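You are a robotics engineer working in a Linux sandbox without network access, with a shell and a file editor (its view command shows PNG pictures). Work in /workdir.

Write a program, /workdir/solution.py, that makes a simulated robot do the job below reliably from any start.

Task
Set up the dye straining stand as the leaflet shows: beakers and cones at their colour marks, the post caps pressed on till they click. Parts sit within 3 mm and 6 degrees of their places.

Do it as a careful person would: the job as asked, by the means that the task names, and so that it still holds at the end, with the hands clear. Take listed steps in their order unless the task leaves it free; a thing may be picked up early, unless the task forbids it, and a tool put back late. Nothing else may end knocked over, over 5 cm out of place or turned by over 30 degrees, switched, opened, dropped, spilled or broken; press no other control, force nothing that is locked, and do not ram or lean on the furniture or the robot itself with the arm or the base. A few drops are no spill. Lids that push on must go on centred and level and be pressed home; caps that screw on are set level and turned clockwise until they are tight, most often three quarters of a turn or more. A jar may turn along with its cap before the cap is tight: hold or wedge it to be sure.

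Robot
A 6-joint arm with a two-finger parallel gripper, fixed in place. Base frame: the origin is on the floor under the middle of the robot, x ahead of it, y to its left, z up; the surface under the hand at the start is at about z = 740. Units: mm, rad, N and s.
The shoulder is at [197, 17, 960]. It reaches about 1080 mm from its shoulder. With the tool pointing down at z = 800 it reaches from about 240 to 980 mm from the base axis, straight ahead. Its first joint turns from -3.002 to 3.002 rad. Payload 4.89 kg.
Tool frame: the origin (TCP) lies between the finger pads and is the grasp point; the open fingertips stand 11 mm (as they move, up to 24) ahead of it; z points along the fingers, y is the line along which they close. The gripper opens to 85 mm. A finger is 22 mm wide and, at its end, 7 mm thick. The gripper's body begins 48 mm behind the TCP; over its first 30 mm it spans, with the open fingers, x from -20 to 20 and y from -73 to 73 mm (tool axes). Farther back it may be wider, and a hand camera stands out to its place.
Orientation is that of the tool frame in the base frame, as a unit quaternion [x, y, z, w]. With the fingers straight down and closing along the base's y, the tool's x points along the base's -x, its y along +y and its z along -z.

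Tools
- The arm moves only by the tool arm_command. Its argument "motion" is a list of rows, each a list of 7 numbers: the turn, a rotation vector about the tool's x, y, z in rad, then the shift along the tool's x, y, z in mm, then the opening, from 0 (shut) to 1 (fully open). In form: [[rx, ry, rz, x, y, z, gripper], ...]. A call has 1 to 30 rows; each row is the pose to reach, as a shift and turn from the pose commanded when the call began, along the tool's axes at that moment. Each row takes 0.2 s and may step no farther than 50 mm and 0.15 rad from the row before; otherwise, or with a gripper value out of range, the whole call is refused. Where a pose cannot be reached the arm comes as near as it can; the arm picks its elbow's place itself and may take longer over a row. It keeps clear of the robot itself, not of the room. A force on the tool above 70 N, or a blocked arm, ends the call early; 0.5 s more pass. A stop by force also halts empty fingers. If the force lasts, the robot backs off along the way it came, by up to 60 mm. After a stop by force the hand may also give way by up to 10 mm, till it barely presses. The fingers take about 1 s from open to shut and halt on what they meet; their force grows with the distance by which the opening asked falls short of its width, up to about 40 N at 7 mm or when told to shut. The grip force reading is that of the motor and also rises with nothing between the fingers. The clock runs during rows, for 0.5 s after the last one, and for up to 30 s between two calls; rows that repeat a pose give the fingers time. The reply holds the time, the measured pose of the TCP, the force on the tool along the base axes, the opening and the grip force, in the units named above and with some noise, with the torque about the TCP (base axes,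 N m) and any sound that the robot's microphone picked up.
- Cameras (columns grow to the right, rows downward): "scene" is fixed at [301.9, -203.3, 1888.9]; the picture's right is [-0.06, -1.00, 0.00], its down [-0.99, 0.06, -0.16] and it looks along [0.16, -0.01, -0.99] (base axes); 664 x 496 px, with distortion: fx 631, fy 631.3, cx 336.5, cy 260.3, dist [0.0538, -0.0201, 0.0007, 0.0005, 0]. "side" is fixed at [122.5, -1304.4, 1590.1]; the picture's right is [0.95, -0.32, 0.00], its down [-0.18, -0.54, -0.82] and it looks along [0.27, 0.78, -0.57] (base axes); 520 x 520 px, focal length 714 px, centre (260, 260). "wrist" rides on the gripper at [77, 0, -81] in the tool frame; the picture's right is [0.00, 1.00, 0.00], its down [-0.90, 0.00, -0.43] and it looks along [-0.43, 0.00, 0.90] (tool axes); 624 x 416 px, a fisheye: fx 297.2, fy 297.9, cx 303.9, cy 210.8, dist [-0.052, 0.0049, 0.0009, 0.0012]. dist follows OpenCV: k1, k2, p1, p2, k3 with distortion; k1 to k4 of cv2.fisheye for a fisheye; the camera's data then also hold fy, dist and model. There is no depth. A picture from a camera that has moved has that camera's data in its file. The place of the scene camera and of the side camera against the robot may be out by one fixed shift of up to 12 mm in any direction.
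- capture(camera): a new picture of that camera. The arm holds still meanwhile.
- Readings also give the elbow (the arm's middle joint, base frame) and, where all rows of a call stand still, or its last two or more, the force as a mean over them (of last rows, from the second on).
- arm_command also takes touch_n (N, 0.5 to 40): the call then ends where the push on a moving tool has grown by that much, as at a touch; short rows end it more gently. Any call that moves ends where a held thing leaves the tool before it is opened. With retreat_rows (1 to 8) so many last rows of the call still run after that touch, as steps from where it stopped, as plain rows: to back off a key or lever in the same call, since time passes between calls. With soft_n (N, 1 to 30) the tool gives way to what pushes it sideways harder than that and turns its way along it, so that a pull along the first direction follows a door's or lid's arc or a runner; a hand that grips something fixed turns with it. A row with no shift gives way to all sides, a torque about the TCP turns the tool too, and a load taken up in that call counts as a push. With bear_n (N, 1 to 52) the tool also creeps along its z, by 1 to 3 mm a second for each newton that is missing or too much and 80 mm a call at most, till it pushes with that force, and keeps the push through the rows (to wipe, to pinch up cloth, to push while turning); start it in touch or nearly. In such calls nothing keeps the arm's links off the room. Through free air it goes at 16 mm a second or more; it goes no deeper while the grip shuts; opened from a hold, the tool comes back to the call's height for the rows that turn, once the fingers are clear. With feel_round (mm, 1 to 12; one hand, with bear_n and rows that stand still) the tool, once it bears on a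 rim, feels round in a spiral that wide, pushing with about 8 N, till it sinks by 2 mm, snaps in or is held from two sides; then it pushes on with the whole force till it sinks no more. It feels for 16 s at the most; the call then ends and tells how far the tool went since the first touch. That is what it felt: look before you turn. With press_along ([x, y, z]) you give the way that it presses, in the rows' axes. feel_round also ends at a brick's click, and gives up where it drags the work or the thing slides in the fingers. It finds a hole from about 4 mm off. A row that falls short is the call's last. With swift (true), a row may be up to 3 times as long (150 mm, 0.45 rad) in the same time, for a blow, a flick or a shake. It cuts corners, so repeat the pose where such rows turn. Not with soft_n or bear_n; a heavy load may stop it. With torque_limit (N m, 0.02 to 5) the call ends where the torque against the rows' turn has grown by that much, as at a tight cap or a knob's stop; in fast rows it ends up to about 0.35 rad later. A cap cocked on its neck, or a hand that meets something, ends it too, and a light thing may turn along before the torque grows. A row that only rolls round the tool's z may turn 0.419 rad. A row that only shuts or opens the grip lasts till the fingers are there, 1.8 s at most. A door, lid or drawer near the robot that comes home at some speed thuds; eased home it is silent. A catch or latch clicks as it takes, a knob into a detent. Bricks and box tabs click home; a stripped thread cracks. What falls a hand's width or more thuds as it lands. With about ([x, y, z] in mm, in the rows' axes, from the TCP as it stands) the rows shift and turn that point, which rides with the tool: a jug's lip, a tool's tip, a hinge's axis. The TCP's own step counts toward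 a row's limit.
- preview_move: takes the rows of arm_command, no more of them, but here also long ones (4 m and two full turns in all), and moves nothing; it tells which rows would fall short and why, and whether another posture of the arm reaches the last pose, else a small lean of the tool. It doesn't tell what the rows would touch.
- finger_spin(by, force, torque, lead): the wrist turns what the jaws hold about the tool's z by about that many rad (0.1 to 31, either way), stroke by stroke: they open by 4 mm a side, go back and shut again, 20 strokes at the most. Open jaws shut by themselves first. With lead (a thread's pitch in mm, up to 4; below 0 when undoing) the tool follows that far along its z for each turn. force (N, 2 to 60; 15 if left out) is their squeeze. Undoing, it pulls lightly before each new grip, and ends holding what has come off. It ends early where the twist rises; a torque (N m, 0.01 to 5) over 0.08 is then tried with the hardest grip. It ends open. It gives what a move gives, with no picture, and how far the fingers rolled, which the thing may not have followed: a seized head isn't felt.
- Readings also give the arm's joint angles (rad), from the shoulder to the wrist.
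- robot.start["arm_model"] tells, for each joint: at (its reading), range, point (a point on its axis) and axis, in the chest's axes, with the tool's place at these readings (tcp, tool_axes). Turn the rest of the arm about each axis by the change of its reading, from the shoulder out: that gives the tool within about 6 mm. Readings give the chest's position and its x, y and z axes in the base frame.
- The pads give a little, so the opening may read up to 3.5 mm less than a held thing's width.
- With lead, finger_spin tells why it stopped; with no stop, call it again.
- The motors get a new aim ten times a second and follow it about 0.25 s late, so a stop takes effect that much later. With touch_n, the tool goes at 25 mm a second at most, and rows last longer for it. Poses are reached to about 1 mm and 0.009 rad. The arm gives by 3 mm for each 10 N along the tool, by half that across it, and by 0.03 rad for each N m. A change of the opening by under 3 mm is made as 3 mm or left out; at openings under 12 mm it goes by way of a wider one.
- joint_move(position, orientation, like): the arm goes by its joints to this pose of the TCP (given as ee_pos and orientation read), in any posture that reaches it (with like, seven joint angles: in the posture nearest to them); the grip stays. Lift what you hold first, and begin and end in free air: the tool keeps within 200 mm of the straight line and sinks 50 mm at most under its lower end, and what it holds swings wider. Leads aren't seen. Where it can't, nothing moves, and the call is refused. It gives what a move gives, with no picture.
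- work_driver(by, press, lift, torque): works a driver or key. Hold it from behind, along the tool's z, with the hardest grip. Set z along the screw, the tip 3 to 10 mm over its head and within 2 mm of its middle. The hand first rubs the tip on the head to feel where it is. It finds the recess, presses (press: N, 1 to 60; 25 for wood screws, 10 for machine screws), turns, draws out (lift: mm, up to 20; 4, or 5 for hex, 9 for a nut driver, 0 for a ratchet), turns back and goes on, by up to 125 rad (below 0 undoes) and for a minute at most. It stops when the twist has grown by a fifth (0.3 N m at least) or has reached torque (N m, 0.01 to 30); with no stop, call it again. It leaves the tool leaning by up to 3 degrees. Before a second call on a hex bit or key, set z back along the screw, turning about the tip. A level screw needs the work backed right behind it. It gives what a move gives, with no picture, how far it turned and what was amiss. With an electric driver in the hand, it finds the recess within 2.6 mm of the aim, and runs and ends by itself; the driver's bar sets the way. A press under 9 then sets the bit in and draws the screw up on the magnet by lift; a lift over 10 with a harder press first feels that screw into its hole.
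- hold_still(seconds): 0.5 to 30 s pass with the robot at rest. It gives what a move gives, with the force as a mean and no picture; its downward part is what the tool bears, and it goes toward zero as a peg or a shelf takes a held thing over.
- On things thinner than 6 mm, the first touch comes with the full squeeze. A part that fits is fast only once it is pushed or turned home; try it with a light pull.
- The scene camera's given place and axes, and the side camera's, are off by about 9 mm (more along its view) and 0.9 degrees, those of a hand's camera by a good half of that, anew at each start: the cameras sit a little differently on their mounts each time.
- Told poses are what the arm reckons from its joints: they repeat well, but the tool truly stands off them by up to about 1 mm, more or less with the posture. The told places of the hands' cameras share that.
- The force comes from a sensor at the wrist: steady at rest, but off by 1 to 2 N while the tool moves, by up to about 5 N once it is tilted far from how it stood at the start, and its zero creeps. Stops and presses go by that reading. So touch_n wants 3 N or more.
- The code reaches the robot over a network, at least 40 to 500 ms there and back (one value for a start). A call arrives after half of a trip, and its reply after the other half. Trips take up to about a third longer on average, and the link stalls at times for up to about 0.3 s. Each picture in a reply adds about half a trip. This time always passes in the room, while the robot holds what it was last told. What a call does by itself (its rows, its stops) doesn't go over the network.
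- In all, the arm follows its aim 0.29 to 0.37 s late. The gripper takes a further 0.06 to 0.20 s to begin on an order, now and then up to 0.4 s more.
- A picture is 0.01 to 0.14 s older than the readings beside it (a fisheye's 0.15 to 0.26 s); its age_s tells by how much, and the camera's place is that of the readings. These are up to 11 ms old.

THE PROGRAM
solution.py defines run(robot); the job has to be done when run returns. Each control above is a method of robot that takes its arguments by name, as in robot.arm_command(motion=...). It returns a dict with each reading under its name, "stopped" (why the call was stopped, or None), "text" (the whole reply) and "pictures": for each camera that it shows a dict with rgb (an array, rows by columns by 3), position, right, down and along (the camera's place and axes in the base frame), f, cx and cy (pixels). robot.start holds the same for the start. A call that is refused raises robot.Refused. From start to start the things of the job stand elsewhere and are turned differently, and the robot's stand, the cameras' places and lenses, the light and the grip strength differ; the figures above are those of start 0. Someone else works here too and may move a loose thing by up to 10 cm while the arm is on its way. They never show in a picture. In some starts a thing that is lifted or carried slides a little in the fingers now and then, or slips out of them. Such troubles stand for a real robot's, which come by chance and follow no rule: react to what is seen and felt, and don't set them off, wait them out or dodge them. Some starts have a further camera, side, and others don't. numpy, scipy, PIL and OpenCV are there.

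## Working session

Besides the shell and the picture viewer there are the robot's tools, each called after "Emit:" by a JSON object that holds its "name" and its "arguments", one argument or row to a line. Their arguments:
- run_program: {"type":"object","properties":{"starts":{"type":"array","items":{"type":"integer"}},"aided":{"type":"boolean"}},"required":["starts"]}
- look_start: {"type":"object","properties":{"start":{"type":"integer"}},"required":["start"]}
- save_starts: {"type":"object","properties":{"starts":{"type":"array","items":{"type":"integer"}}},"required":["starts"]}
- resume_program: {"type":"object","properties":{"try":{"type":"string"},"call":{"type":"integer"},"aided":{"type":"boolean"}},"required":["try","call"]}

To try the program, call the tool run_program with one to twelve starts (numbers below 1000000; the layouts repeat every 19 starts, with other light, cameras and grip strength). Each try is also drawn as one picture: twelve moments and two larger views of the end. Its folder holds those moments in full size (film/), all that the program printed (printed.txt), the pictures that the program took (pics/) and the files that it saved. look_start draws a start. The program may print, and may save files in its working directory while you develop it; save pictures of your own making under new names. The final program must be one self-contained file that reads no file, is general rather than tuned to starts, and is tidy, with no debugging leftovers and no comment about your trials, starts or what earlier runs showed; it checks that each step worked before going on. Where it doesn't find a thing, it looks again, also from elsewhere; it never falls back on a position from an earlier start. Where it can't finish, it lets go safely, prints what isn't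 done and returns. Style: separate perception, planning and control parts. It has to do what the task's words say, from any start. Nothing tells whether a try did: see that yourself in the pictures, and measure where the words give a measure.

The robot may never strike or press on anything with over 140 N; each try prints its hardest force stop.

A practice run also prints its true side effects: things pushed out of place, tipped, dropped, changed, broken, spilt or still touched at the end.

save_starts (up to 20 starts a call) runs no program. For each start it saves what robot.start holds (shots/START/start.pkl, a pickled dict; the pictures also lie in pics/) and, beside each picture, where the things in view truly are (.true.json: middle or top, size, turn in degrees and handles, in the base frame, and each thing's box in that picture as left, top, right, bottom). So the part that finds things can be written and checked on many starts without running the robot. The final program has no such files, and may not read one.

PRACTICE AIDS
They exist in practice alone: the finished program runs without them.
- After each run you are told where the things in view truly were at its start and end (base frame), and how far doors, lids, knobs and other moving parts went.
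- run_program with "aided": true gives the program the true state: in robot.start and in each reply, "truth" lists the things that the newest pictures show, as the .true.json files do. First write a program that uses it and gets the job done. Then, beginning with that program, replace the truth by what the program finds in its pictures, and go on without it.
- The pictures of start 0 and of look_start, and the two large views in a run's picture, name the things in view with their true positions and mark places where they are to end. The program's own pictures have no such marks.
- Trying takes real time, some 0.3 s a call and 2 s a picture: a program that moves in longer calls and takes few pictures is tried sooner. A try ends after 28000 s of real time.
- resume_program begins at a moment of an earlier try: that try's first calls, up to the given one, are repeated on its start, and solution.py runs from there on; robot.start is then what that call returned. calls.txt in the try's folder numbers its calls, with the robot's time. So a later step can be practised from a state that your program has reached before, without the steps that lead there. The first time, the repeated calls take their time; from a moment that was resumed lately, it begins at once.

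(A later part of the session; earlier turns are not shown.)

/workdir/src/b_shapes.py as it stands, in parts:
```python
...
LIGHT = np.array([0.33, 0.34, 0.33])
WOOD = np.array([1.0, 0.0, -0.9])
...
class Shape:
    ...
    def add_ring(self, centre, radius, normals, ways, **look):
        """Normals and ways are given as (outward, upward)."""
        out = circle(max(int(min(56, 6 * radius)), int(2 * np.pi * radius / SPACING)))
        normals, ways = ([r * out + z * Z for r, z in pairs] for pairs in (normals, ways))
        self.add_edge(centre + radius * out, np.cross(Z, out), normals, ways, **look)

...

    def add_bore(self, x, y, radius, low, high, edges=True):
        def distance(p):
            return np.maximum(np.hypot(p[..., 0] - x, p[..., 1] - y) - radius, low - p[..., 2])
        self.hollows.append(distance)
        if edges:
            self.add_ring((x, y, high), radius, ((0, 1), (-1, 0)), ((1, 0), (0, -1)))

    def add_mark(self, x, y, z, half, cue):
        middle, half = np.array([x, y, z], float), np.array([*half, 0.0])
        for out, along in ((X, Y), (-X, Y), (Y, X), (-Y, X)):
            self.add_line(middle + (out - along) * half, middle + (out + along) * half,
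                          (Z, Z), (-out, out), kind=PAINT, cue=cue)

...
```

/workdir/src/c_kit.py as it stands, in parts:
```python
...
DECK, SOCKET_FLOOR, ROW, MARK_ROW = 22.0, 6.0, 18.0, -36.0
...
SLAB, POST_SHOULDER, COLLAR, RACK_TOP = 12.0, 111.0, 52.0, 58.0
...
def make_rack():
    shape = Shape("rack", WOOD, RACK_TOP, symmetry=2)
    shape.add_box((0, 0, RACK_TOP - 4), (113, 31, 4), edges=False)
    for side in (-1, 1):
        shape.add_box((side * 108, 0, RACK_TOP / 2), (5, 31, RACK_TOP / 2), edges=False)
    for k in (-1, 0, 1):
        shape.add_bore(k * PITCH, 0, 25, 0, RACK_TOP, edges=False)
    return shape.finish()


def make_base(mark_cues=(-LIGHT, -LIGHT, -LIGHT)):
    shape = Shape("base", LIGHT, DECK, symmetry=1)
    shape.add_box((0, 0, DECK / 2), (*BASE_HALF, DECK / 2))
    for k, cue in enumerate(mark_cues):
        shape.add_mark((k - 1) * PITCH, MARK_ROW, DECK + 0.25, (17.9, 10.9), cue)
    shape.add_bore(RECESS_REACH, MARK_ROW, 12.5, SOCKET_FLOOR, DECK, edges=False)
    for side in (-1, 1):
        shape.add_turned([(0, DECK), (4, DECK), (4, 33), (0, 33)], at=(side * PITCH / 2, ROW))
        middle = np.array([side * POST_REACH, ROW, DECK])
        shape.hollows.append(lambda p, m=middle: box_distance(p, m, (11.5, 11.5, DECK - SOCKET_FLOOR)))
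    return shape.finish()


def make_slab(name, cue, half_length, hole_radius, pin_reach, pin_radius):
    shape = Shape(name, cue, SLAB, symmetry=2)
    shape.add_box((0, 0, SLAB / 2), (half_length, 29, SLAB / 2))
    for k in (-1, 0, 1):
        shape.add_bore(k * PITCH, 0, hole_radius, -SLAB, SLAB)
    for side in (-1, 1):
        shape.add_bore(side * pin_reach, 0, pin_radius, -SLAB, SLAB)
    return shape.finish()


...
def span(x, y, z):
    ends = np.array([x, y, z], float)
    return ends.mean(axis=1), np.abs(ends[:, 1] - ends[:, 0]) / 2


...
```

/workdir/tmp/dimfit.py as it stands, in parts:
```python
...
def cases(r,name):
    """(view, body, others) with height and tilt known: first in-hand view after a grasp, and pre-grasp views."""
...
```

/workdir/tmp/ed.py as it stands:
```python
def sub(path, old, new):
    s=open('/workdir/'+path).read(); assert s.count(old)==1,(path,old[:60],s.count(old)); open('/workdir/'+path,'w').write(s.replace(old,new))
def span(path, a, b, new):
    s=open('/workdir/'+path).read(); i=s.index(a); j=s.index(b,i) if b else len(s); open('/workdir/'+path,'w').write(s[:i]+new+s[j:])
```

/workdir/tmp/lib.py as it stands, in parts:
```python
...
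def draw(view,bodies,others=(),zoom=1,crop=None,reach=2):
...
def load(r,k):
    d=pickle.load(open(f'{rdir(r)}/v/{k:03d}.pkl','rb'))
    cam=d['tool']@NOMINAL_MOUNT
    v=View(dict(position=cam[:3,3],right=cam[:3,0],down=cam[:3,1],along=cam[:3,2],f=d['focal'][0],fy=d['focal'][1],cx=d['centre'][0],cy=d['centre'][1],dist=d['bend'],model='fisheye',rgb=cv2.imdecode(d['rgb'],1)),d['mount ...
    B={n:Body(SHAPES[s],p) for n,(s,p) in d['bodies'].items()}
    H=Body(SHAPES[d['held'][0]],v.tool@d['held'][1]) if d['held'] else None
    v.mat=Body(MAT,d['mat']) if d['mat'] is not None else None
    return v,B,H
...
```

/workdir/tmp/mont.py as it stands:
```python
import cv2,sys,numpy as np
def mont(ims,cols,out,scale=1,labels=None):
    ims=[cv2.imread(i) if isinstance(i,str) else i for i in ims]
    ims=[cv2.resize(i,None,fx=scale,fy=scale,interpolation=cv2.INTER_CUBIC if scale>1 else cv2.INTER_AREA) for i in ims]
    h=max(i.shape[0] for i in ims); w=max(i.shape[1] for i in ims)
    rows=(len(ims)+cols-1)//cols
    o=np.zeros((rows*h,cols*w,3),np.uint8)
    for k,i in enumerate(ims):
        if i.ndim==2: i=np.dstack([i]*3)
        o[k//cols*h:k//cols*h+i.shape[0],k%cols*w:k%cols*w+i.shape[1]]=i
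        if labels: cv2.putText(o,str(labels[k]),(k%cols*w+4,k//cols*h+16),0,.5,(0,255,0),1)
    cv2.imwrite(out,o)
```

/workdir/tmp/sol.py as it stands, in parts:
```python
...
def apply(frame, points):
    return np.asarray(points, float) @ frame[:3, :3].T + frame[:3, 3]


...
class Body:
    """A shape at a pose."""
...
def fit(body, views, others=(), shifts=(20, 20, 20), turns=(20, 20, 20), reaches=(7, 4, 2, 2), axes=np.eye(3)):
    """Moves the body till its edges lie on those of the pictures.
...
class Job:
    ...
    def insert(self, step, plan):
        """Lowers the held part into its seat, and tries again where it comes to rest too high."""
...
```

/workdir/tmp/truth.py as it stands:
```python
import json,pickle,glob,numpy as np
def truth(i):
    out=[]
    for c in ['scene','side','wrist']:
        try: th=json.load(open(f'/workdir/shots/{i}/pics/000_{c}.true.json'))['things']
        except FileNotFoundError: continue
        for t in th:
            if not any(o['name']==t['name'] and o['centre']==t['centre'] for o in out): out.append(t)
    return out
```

View /workdir/tmp/a.png

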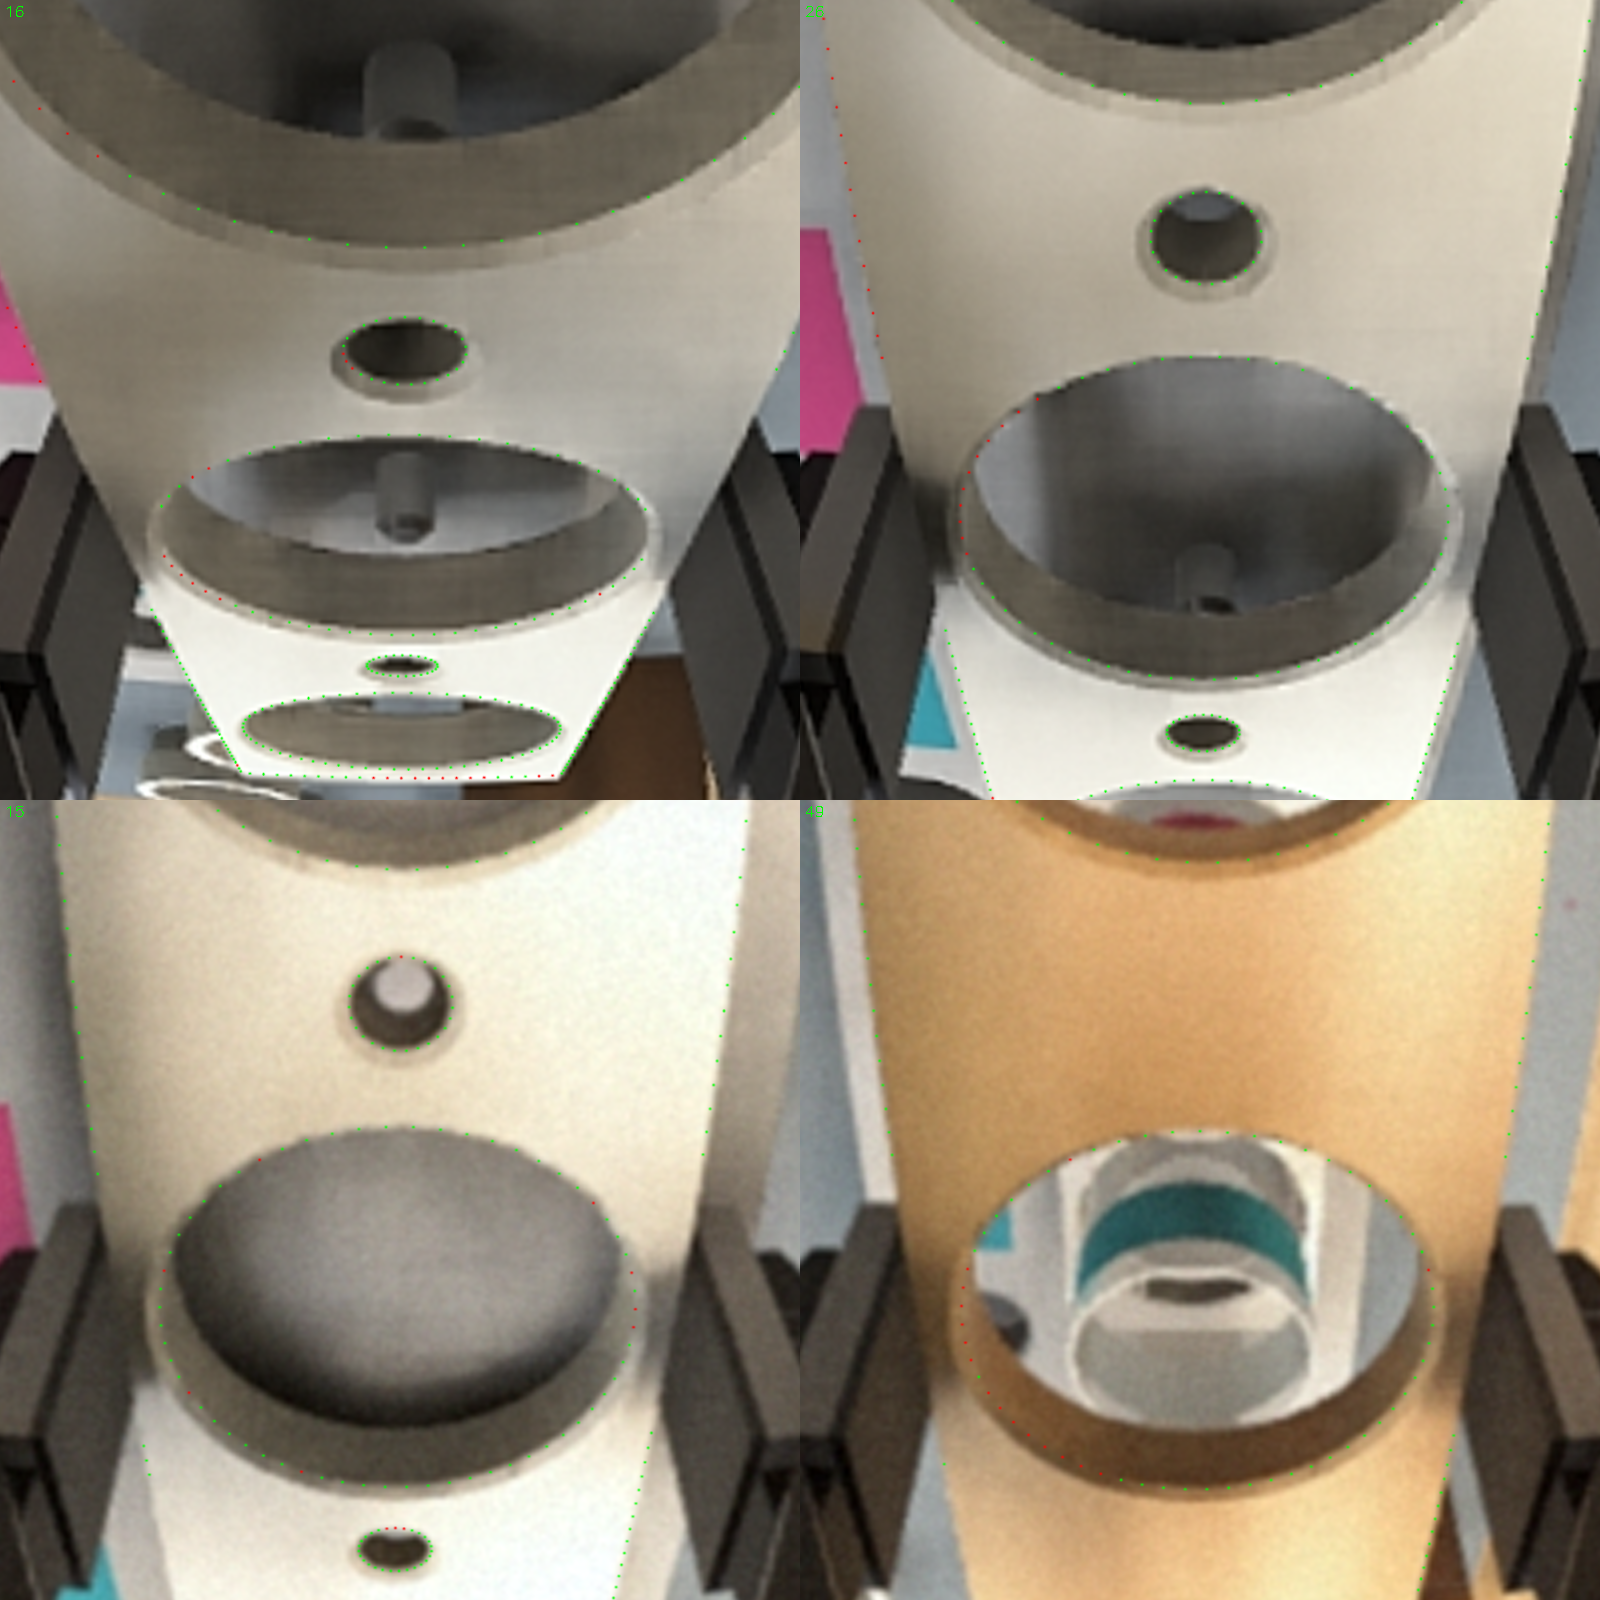

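```bash
cd /workdir/tmp && python3 inhand.py 012 2>&1 | grep SLID | cut -c1-200; python3 inhand.py 011 2>&1 | grep SLID | cut -c1-200
```

```text
SLID 012_start19 well plate 13 true d [ 1.77 -2.13  6.96] tilt 0 | est d [-0.41  0.04  7.02] [-0.15  0.09 -0.22] sup 0.79 err [-0.67  1.32  0.88] tilt est 0.2
SLID 012_start19 teal beaker 38 true d [ 3.26 -0.81  0.  ] tilt 0 | est d [ 1.77  0.08 -0.84] [-0.07 -0.15  0.01] sup 0.93 err [-0.34  0.21  0.07] tilt est 0.3
SLID 012_start19 teal cone 68 true d [-0.33  0.08  3.74] tilt 0 | est d [ 0.39 -0.09  4.15] [-0.09 -0.61 -0.01] sup 0.65 err [-0.58  0.53  0.31] tilt est 0.4
SLID 012_start20 sieve for the yellow cone 74 true d [2.08 0.58 0.03] tilt 0 | est d [ 0.01 -0.01 -0.  ] [-0.08 -0.    0.  ] sup 0.78 err [-1.46 -1.33  1.03] tilt est 0.4
SLID 012_start20 pestle 92 true d [-2.35  1.19  0.1 ] tilt 0 | est d [-0.04 -0.04 -0.  ] [ 0.01  0.   -0.  ] sup 0.73 err [ 1.56 -1.34  0.67] tilt est 0.1
SLID 012_start22 pink beaker 35 true d [ 0.31 -0.41 -4.69] tilt 0 | est d [-3.18 -0.16  3.73] [-0.1  3.3  0. ] sup 0.7 err [-4.   -0.48  9.06] tilt est 3.4
SLID 012_start22 pink beaker 36 true d [-0.24  0.7   0.57] tilt 4 | est d [ 0.02 -0.01  0.  ] [-0.05  0.    0.  ] sup 0.73 err [-3.74 -1.19  8.5 ] tilt est 0.5
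SLID 012_start26 first cap 62 true d [-0.22 -1.09 -0.07] tilt 79 | est d [0.05 0.26 0.  ] [ 0. -0.  0.] sup 0.59 err [ 2.4   2.11 -1.21] tilt est 89.9
SLID 012_start27 well plate 13 true d [-3.33  1.45 -0.55] tilt 0 | est d [-0.04 -0.11  0.01] [0.03 0.01 0.08] sup 0.72 err [ 2.01 -0.52  1.58] tilt est 0.1
SLID 012_start27 second cap 53 true d [-1.88  0.51  0.92] tilt 99 | est d [-0.38  0.07 -0.  ] [0. 0. 0.] sup 0.62 err [ 0.45  0.   -0.05] tilt est 90.0
SLID 012_start28 second cap 53 true d [-0.72  1.24  0.21] tilt 98 | est d [-0.39  0.11 -0.  ] [0.02 0.   0.02] sup 0.78 err [-1.19 -1.37 -0.09] tilt est 90.1
SLID 012_start30 second cap 53 true d [-0.55  0.28  0.7 ] tilt 79 | est d [-0.17 -0.06  0.  ] [-0.03 -0.   -0.02] sup 0.67 err [ 2.31 -1.54 -1.36] tilt est 90.1
SLID 012_start31 teal beaker 38 true d [-1.42  2.13 -0.13] tilt 1 | est d [-0.06  0.02 -0.  ] [-0.1   0.    0.02] sup 0.83 err [ 1.22 -0.65  1.9 ] tilt est 0.2
SLID 012_start33 second post 23 true d [-2.51  1.02 22.12] tilt 5 | est d [-1.58  0.57 12.56] [-0.91  1.89  0.19] sup 0.66 err [ 0.57  0.33 -9.14] tilt est 2.0
SLID 012_start33 second post 38 true d [-0.89 -1.58 -0.71] tilt 178 | est d [-1.47 -0.1   2.57] [-0.05  1.08 -0.01] sup 0.77 err [-12.07   0.79 -18.85] tilt est 1.0
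SLID 011_start10 teal cone 90 true d [-5.33 -0.86 -0.7 ] tilt 11 | est d [-5.   -0.03 -0.31] [  0.18 -10.3    0.06] sup 0.66 err [-0.02  0.86  0.19] tilt est 10.2
SLID 011_start11 first cap 76 true d [-0.36  0.01 -0.92] tilt 101 | est d [-0.24 -0.01 -0.  ] [0.   0.   0.01] sup 0.61 err [-0.86 -0.02 -0.82] tilt est 90.0
SLID 011_start13 well plate 13 true d [-2.23  0.29 -1.19] tilt 0 | est d [-0.29  0.03  0.  ] [-0.07  0.    0.02] sup 0.7 err [1.32 0.13 2.77] tilt est 0.1
SLID 011_start13 yellow cone 115 true d [-3.23 -1.07 -1.26] tilt 7 | est d [-2.24 -0.04 -1.14] [ 0.09 -6.46  0.03] sup 0.6 err [2.34 1.39 0.98] tilt est 6.5
SLID 011_start16 well plate 13 true d [-1.03 -2.81  0.26] tilt 0 | est d [ 0.05 -0.01  0.01] [0.16 0.   0.07] sup 0.64 err [ 1.07  1.16 -0.24] tilt est 0.2
SLID 011_start16 second cap 66 true d [ 0.13  0.54 -0.39] tilt 98 | est d [-0.41  0.12 -0.  ] [0.01 0.   0.02] sup 0.62 err [-1.54  0.61 -0.72] tilt est 90.0
SLID 011_start16 second cap 81 true d [ 0.02 -1.94 -1.79] tilt 1 | est d [0.04 0.03 0.  ] [ 0.03  0.   -0.02] sup 0.87 err [-1.19  1.12  0.89] tilt est 0.3
SLID 011_start2 well plate 13 true d [2.06 1.08 0.18] tilt 0 | est d [-0.69  0.1   1.39] [-0.05 -0.1  -0.01] sup 0.72 err [-0.9  -0.43  1.1 ] tilt est 0.4
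SLID 011_start5 well plate 13 true d [-1.11  2.88  0.16] tilt 0 | est d [-0.1  -0.16  0.  ] [0.14 0.   0.  ] sup 0.57 err [ 1.5  -1.26  0.19] tilt est 0.2
SLID 011_start5 yellow cone 65 true d [-2.32  0.19 -0.25] tilt 3 | est d [-1.    0.04 -0.94] [ 0.   -2.87 -0.  ] sup 0.6 err [ 2.05 -0.02 -0.41] tilt est 2.6
SLID 011_start8 second cap 57 true d [-0.73  0.56 -1.19] tilt 79 | est d [-0.32  0.08  0.  ] [ 0.01 -0.    0.  ] sup 0.56 err [ 2.72  0.27 -1.77] tilt est 90.1
SLID 011_start9 first cap 64 true d [-1.52  0.45  1.34] tilt 98 | est d [-0.37 -0.08 -0.  ] [-0.01  0.   -0.01] sup 0.62 err [ 0.12 -0.55 -1.5 ] tilt est 90.2
```

```bash
cd /workdir && python3 - <<'E'
import sys; sys.path.insert(0,'tmp')
from ed import *
span('src/b_shapes.py',"    def add_bore(","    def add_mark(",'''    def add_bore(self, x, y, radius, low, high, chamfer=0.0):
        """A round hole. Only one with a chamfer gives edges."""
        def distance(p):
            return np.maximum(np.hypot(p[..., 0] - x, p[..., 1] - y) - radius - 0.5 * chamfer, low - p[..., 2])
        self.hollows.append(distance)
        if chamfer:
            slope, rise = (-0.58, 0.81), (0.81, 0.58)
            self.add_ring((x, y, high), radius + chamfer, ((0, 1), slope), ((1, 0), -np.array(rise)))
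            self.add_ring((x, y, high - chamfer), radius, (slope, (-1, 0)), (rise, (0, -1)))

''')
sub('src/c_kit.py',"0, RACK_TOP, edges=False)","0, RACK_TOP)")
sub('src/c_kit.py',"SOCKET_FLOOR, DECK, edges=False)","SOCKET_FLOOR, DECK)")
sub('src/c_kit.py',"hole_radius, -SLAB, SLAB)","hole_radius, -SLAB, SLAB, chamfer)")
sub('src/c_kit.py',"pin_radius, -SLAB, SLAB)","pin_radius, -SLAB, SLAB, chamfer)")
sub('src/c_kit.py',"pin_reach, pin_radius):","pin_reach, pin_radius, chamfer=1.0):")
E
cd tmp && cat > t17.py <<'E'
from dimfit import cases
from lib import *
runs=[r.split('/')[-1] for r in sorted(glob.glob('/workdir/runs/012_*'))]
for name,args in (('well plate',(LIGHT,106.2,None,37,None)),('bridge',(0.7*WOOD,145.2,None,128,None))):
    cs=[c for r in runs for c in cases(r,name) if c[3]=='hand'][:9]
    for c in (0.7,1.0,1.3):
      for r in (24.3,24.5,24.7,24.9):
        sh=make_slab(name,args[0],args[1],r,args[3],4.5 if name!='bridge' else 5.5,c)
        res=[]
        for v,b,oth,_ in cs:
            R=v.tool[:3,:3]
            s=fit(Body(sh,b.pose),[v],oth,(2,.3,.02),(.3,.02,.3),(5,3,2),R)
            f=fit(s.body,[v],oth,(3,.3,2),(1,3,.5),(5,3,2),R)
            res.append([s.support,f.support,*(R.T@(s.body.middle-b.middle))[:1],*(R.T@(f.body.middle-s.body.middle))[[0,2]]])
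        print(name,c,r,np.mean(res,0),np.std(res,0)[2:],flush=True)
E
tail -5 dimfit.py; python3 t17.py
```

```text
    sd=np.sqrt(np.diag(np.linalg.inv(N)))*.5
    print(len(cs),'views; med res %.2f'%np.median(abs(y-A@x)),'; '.join('%s %+.2f(%.2f,n%d)'%(','.join(map(str,k)),x[j],sd[j],(A[:,j]!=0).sum()) for k,j in sorted(keys.items(),key=lambda kv:str(kv[0][1:])) if k[0] not in 'xyt'))
if __name__=='__main__':
    for name in sys.argv[2:]:
        print(name,end=': '); analyse(sum([cases(r,name) for r in sys.argv[1].split(',')],[]))
well plate 0.7 24.3 [ 0.53  0.56 -0.27  0.02  0.28] [0.3  0.1  0.72]
well plate 0.7 24.5 [ 0.59  0.63 -0.36 -0.03  0.43] [0.24 0.12 0.84]
well plate 0.7 24.7 [ 0.6   0.65 -0.37 -0.13  0.46] [0.18 0.12 0.88]
well plate 0.7 24.9 [ 0.56  0.63 -0.36 -0.2   0.4 ] [0.2  0.15 0.32]
well plate 1.0 24.3 [ 0.5   0.55 -0.29  0.09  0.1 ] [0.38 0.08 0.76]
well plate 1.0 24.5 [ 0.58  0.62 -0.43  0.03  0.21] [0.31 0.11 0.81]
well plate 1.0 24.7 [ 0.61  0.65 -0.47 -0.01  0.31] [0.25 0.05 0.79]
well plate 1.0 24.9 [ 0.58  0.65 -0.5  -0.09  0.42] [0.21 0.1  0.97]
well plate 1.3 24.3 [ 0.46  0.53 -0.33  0.07 -0.05] [0.43 0.1  0.71]
well plate 1.3 24.5 [ 0.54  0.61 -0.49  0.07 -0.01] [0.36 0.16 0.8 ]
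well plate 1.3 24.7 [ 0.6   0.65 -0.55  0.06  0.13] [0.3  0.07 0.9 ]
well plate 1.3 24.9 [ 0.59  0.65 -0.59  0.02  0.28] [0.28 0.06 0.95]
bridge 0.7 24.3 [ 0.63  0.71 -0.41 -0.08  0.15] [0.27 0.14 0.28]
bridge 0.7 24.5 [ 0.56  0.66 -0.36 -0.24  0.22] [0.13 0.26 0.28]
bridge 0.7 24.7 [ 0.49  0.56 -0.01  0.06 -0.26] [0.19 0.16 0.26]
bridge 0.7 24.9 [ 0.49  0.54  0.17  0.03 -0.06] [0.29 0.1  0.4 ]
bridge 1.0 24.3 [ 0.64  0.71 -0.5   0.01 -0.09] [0.32 0.09 0.27]
bridge 1.0 24.5 [ 0.57  0.69 -0.48 -0.11  0.02] [0.24 0.2  0.28]
bridge 1.0 24.7 [ 0.49  0.55 -0.15 -0.07 -0.21] [0.13 0.11 0.18]
bridge 1.0 24.9 [ 0.48  0.53  0.08  0.09 -0.26] [0.24 0.1  0.36]
bridge 1.3 24.3 [ 0.62  0.7  -0.58  0.08 -0.32] [0.35 0.09 0.27]
bridge 1.3 24.5 [ 0.58  0.7  -0.59  0.03 -0.2 ] [0.31 0.09 0.28]
bridge 1.3 24.7 [ 0.49  0.61 -0.37 -0.22 -0.04] [0.13 0.23 0.33]
bridge 1.3 24.9 [ 0.47  0.53 -0.08  0.08 -0.41] [0.24 0.16 0.33]
```

```bash
cd /workdir/tmp && cat > t16.py <<'E'
from lib import *
ims=[]
for r,k in (('012_start15',12),('012_start26',12),('012_start26',15),('012_start26',49)):
    v,B,H=load(r,k)
    s=fit(H,[v],list(B.values()),(2,.3,.02),(.3,.02,.3),(5,3,2),v.tool[:3,:3]); print(s.support,s.count)
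    im=draw(v,[s.body],list(B.values())+[s.body],2,(apply(v.tool,(37,0,10)),200))
    ims.append(im)
mont(ims,2,'/workdir/tmp/a.png',1,[16,26,15,49])
E
python3 t16.py
```

```text
0.9698341719945045 341
0.872093695584014 303
0.8124083382052876 303
0.7642600722658428 228
```

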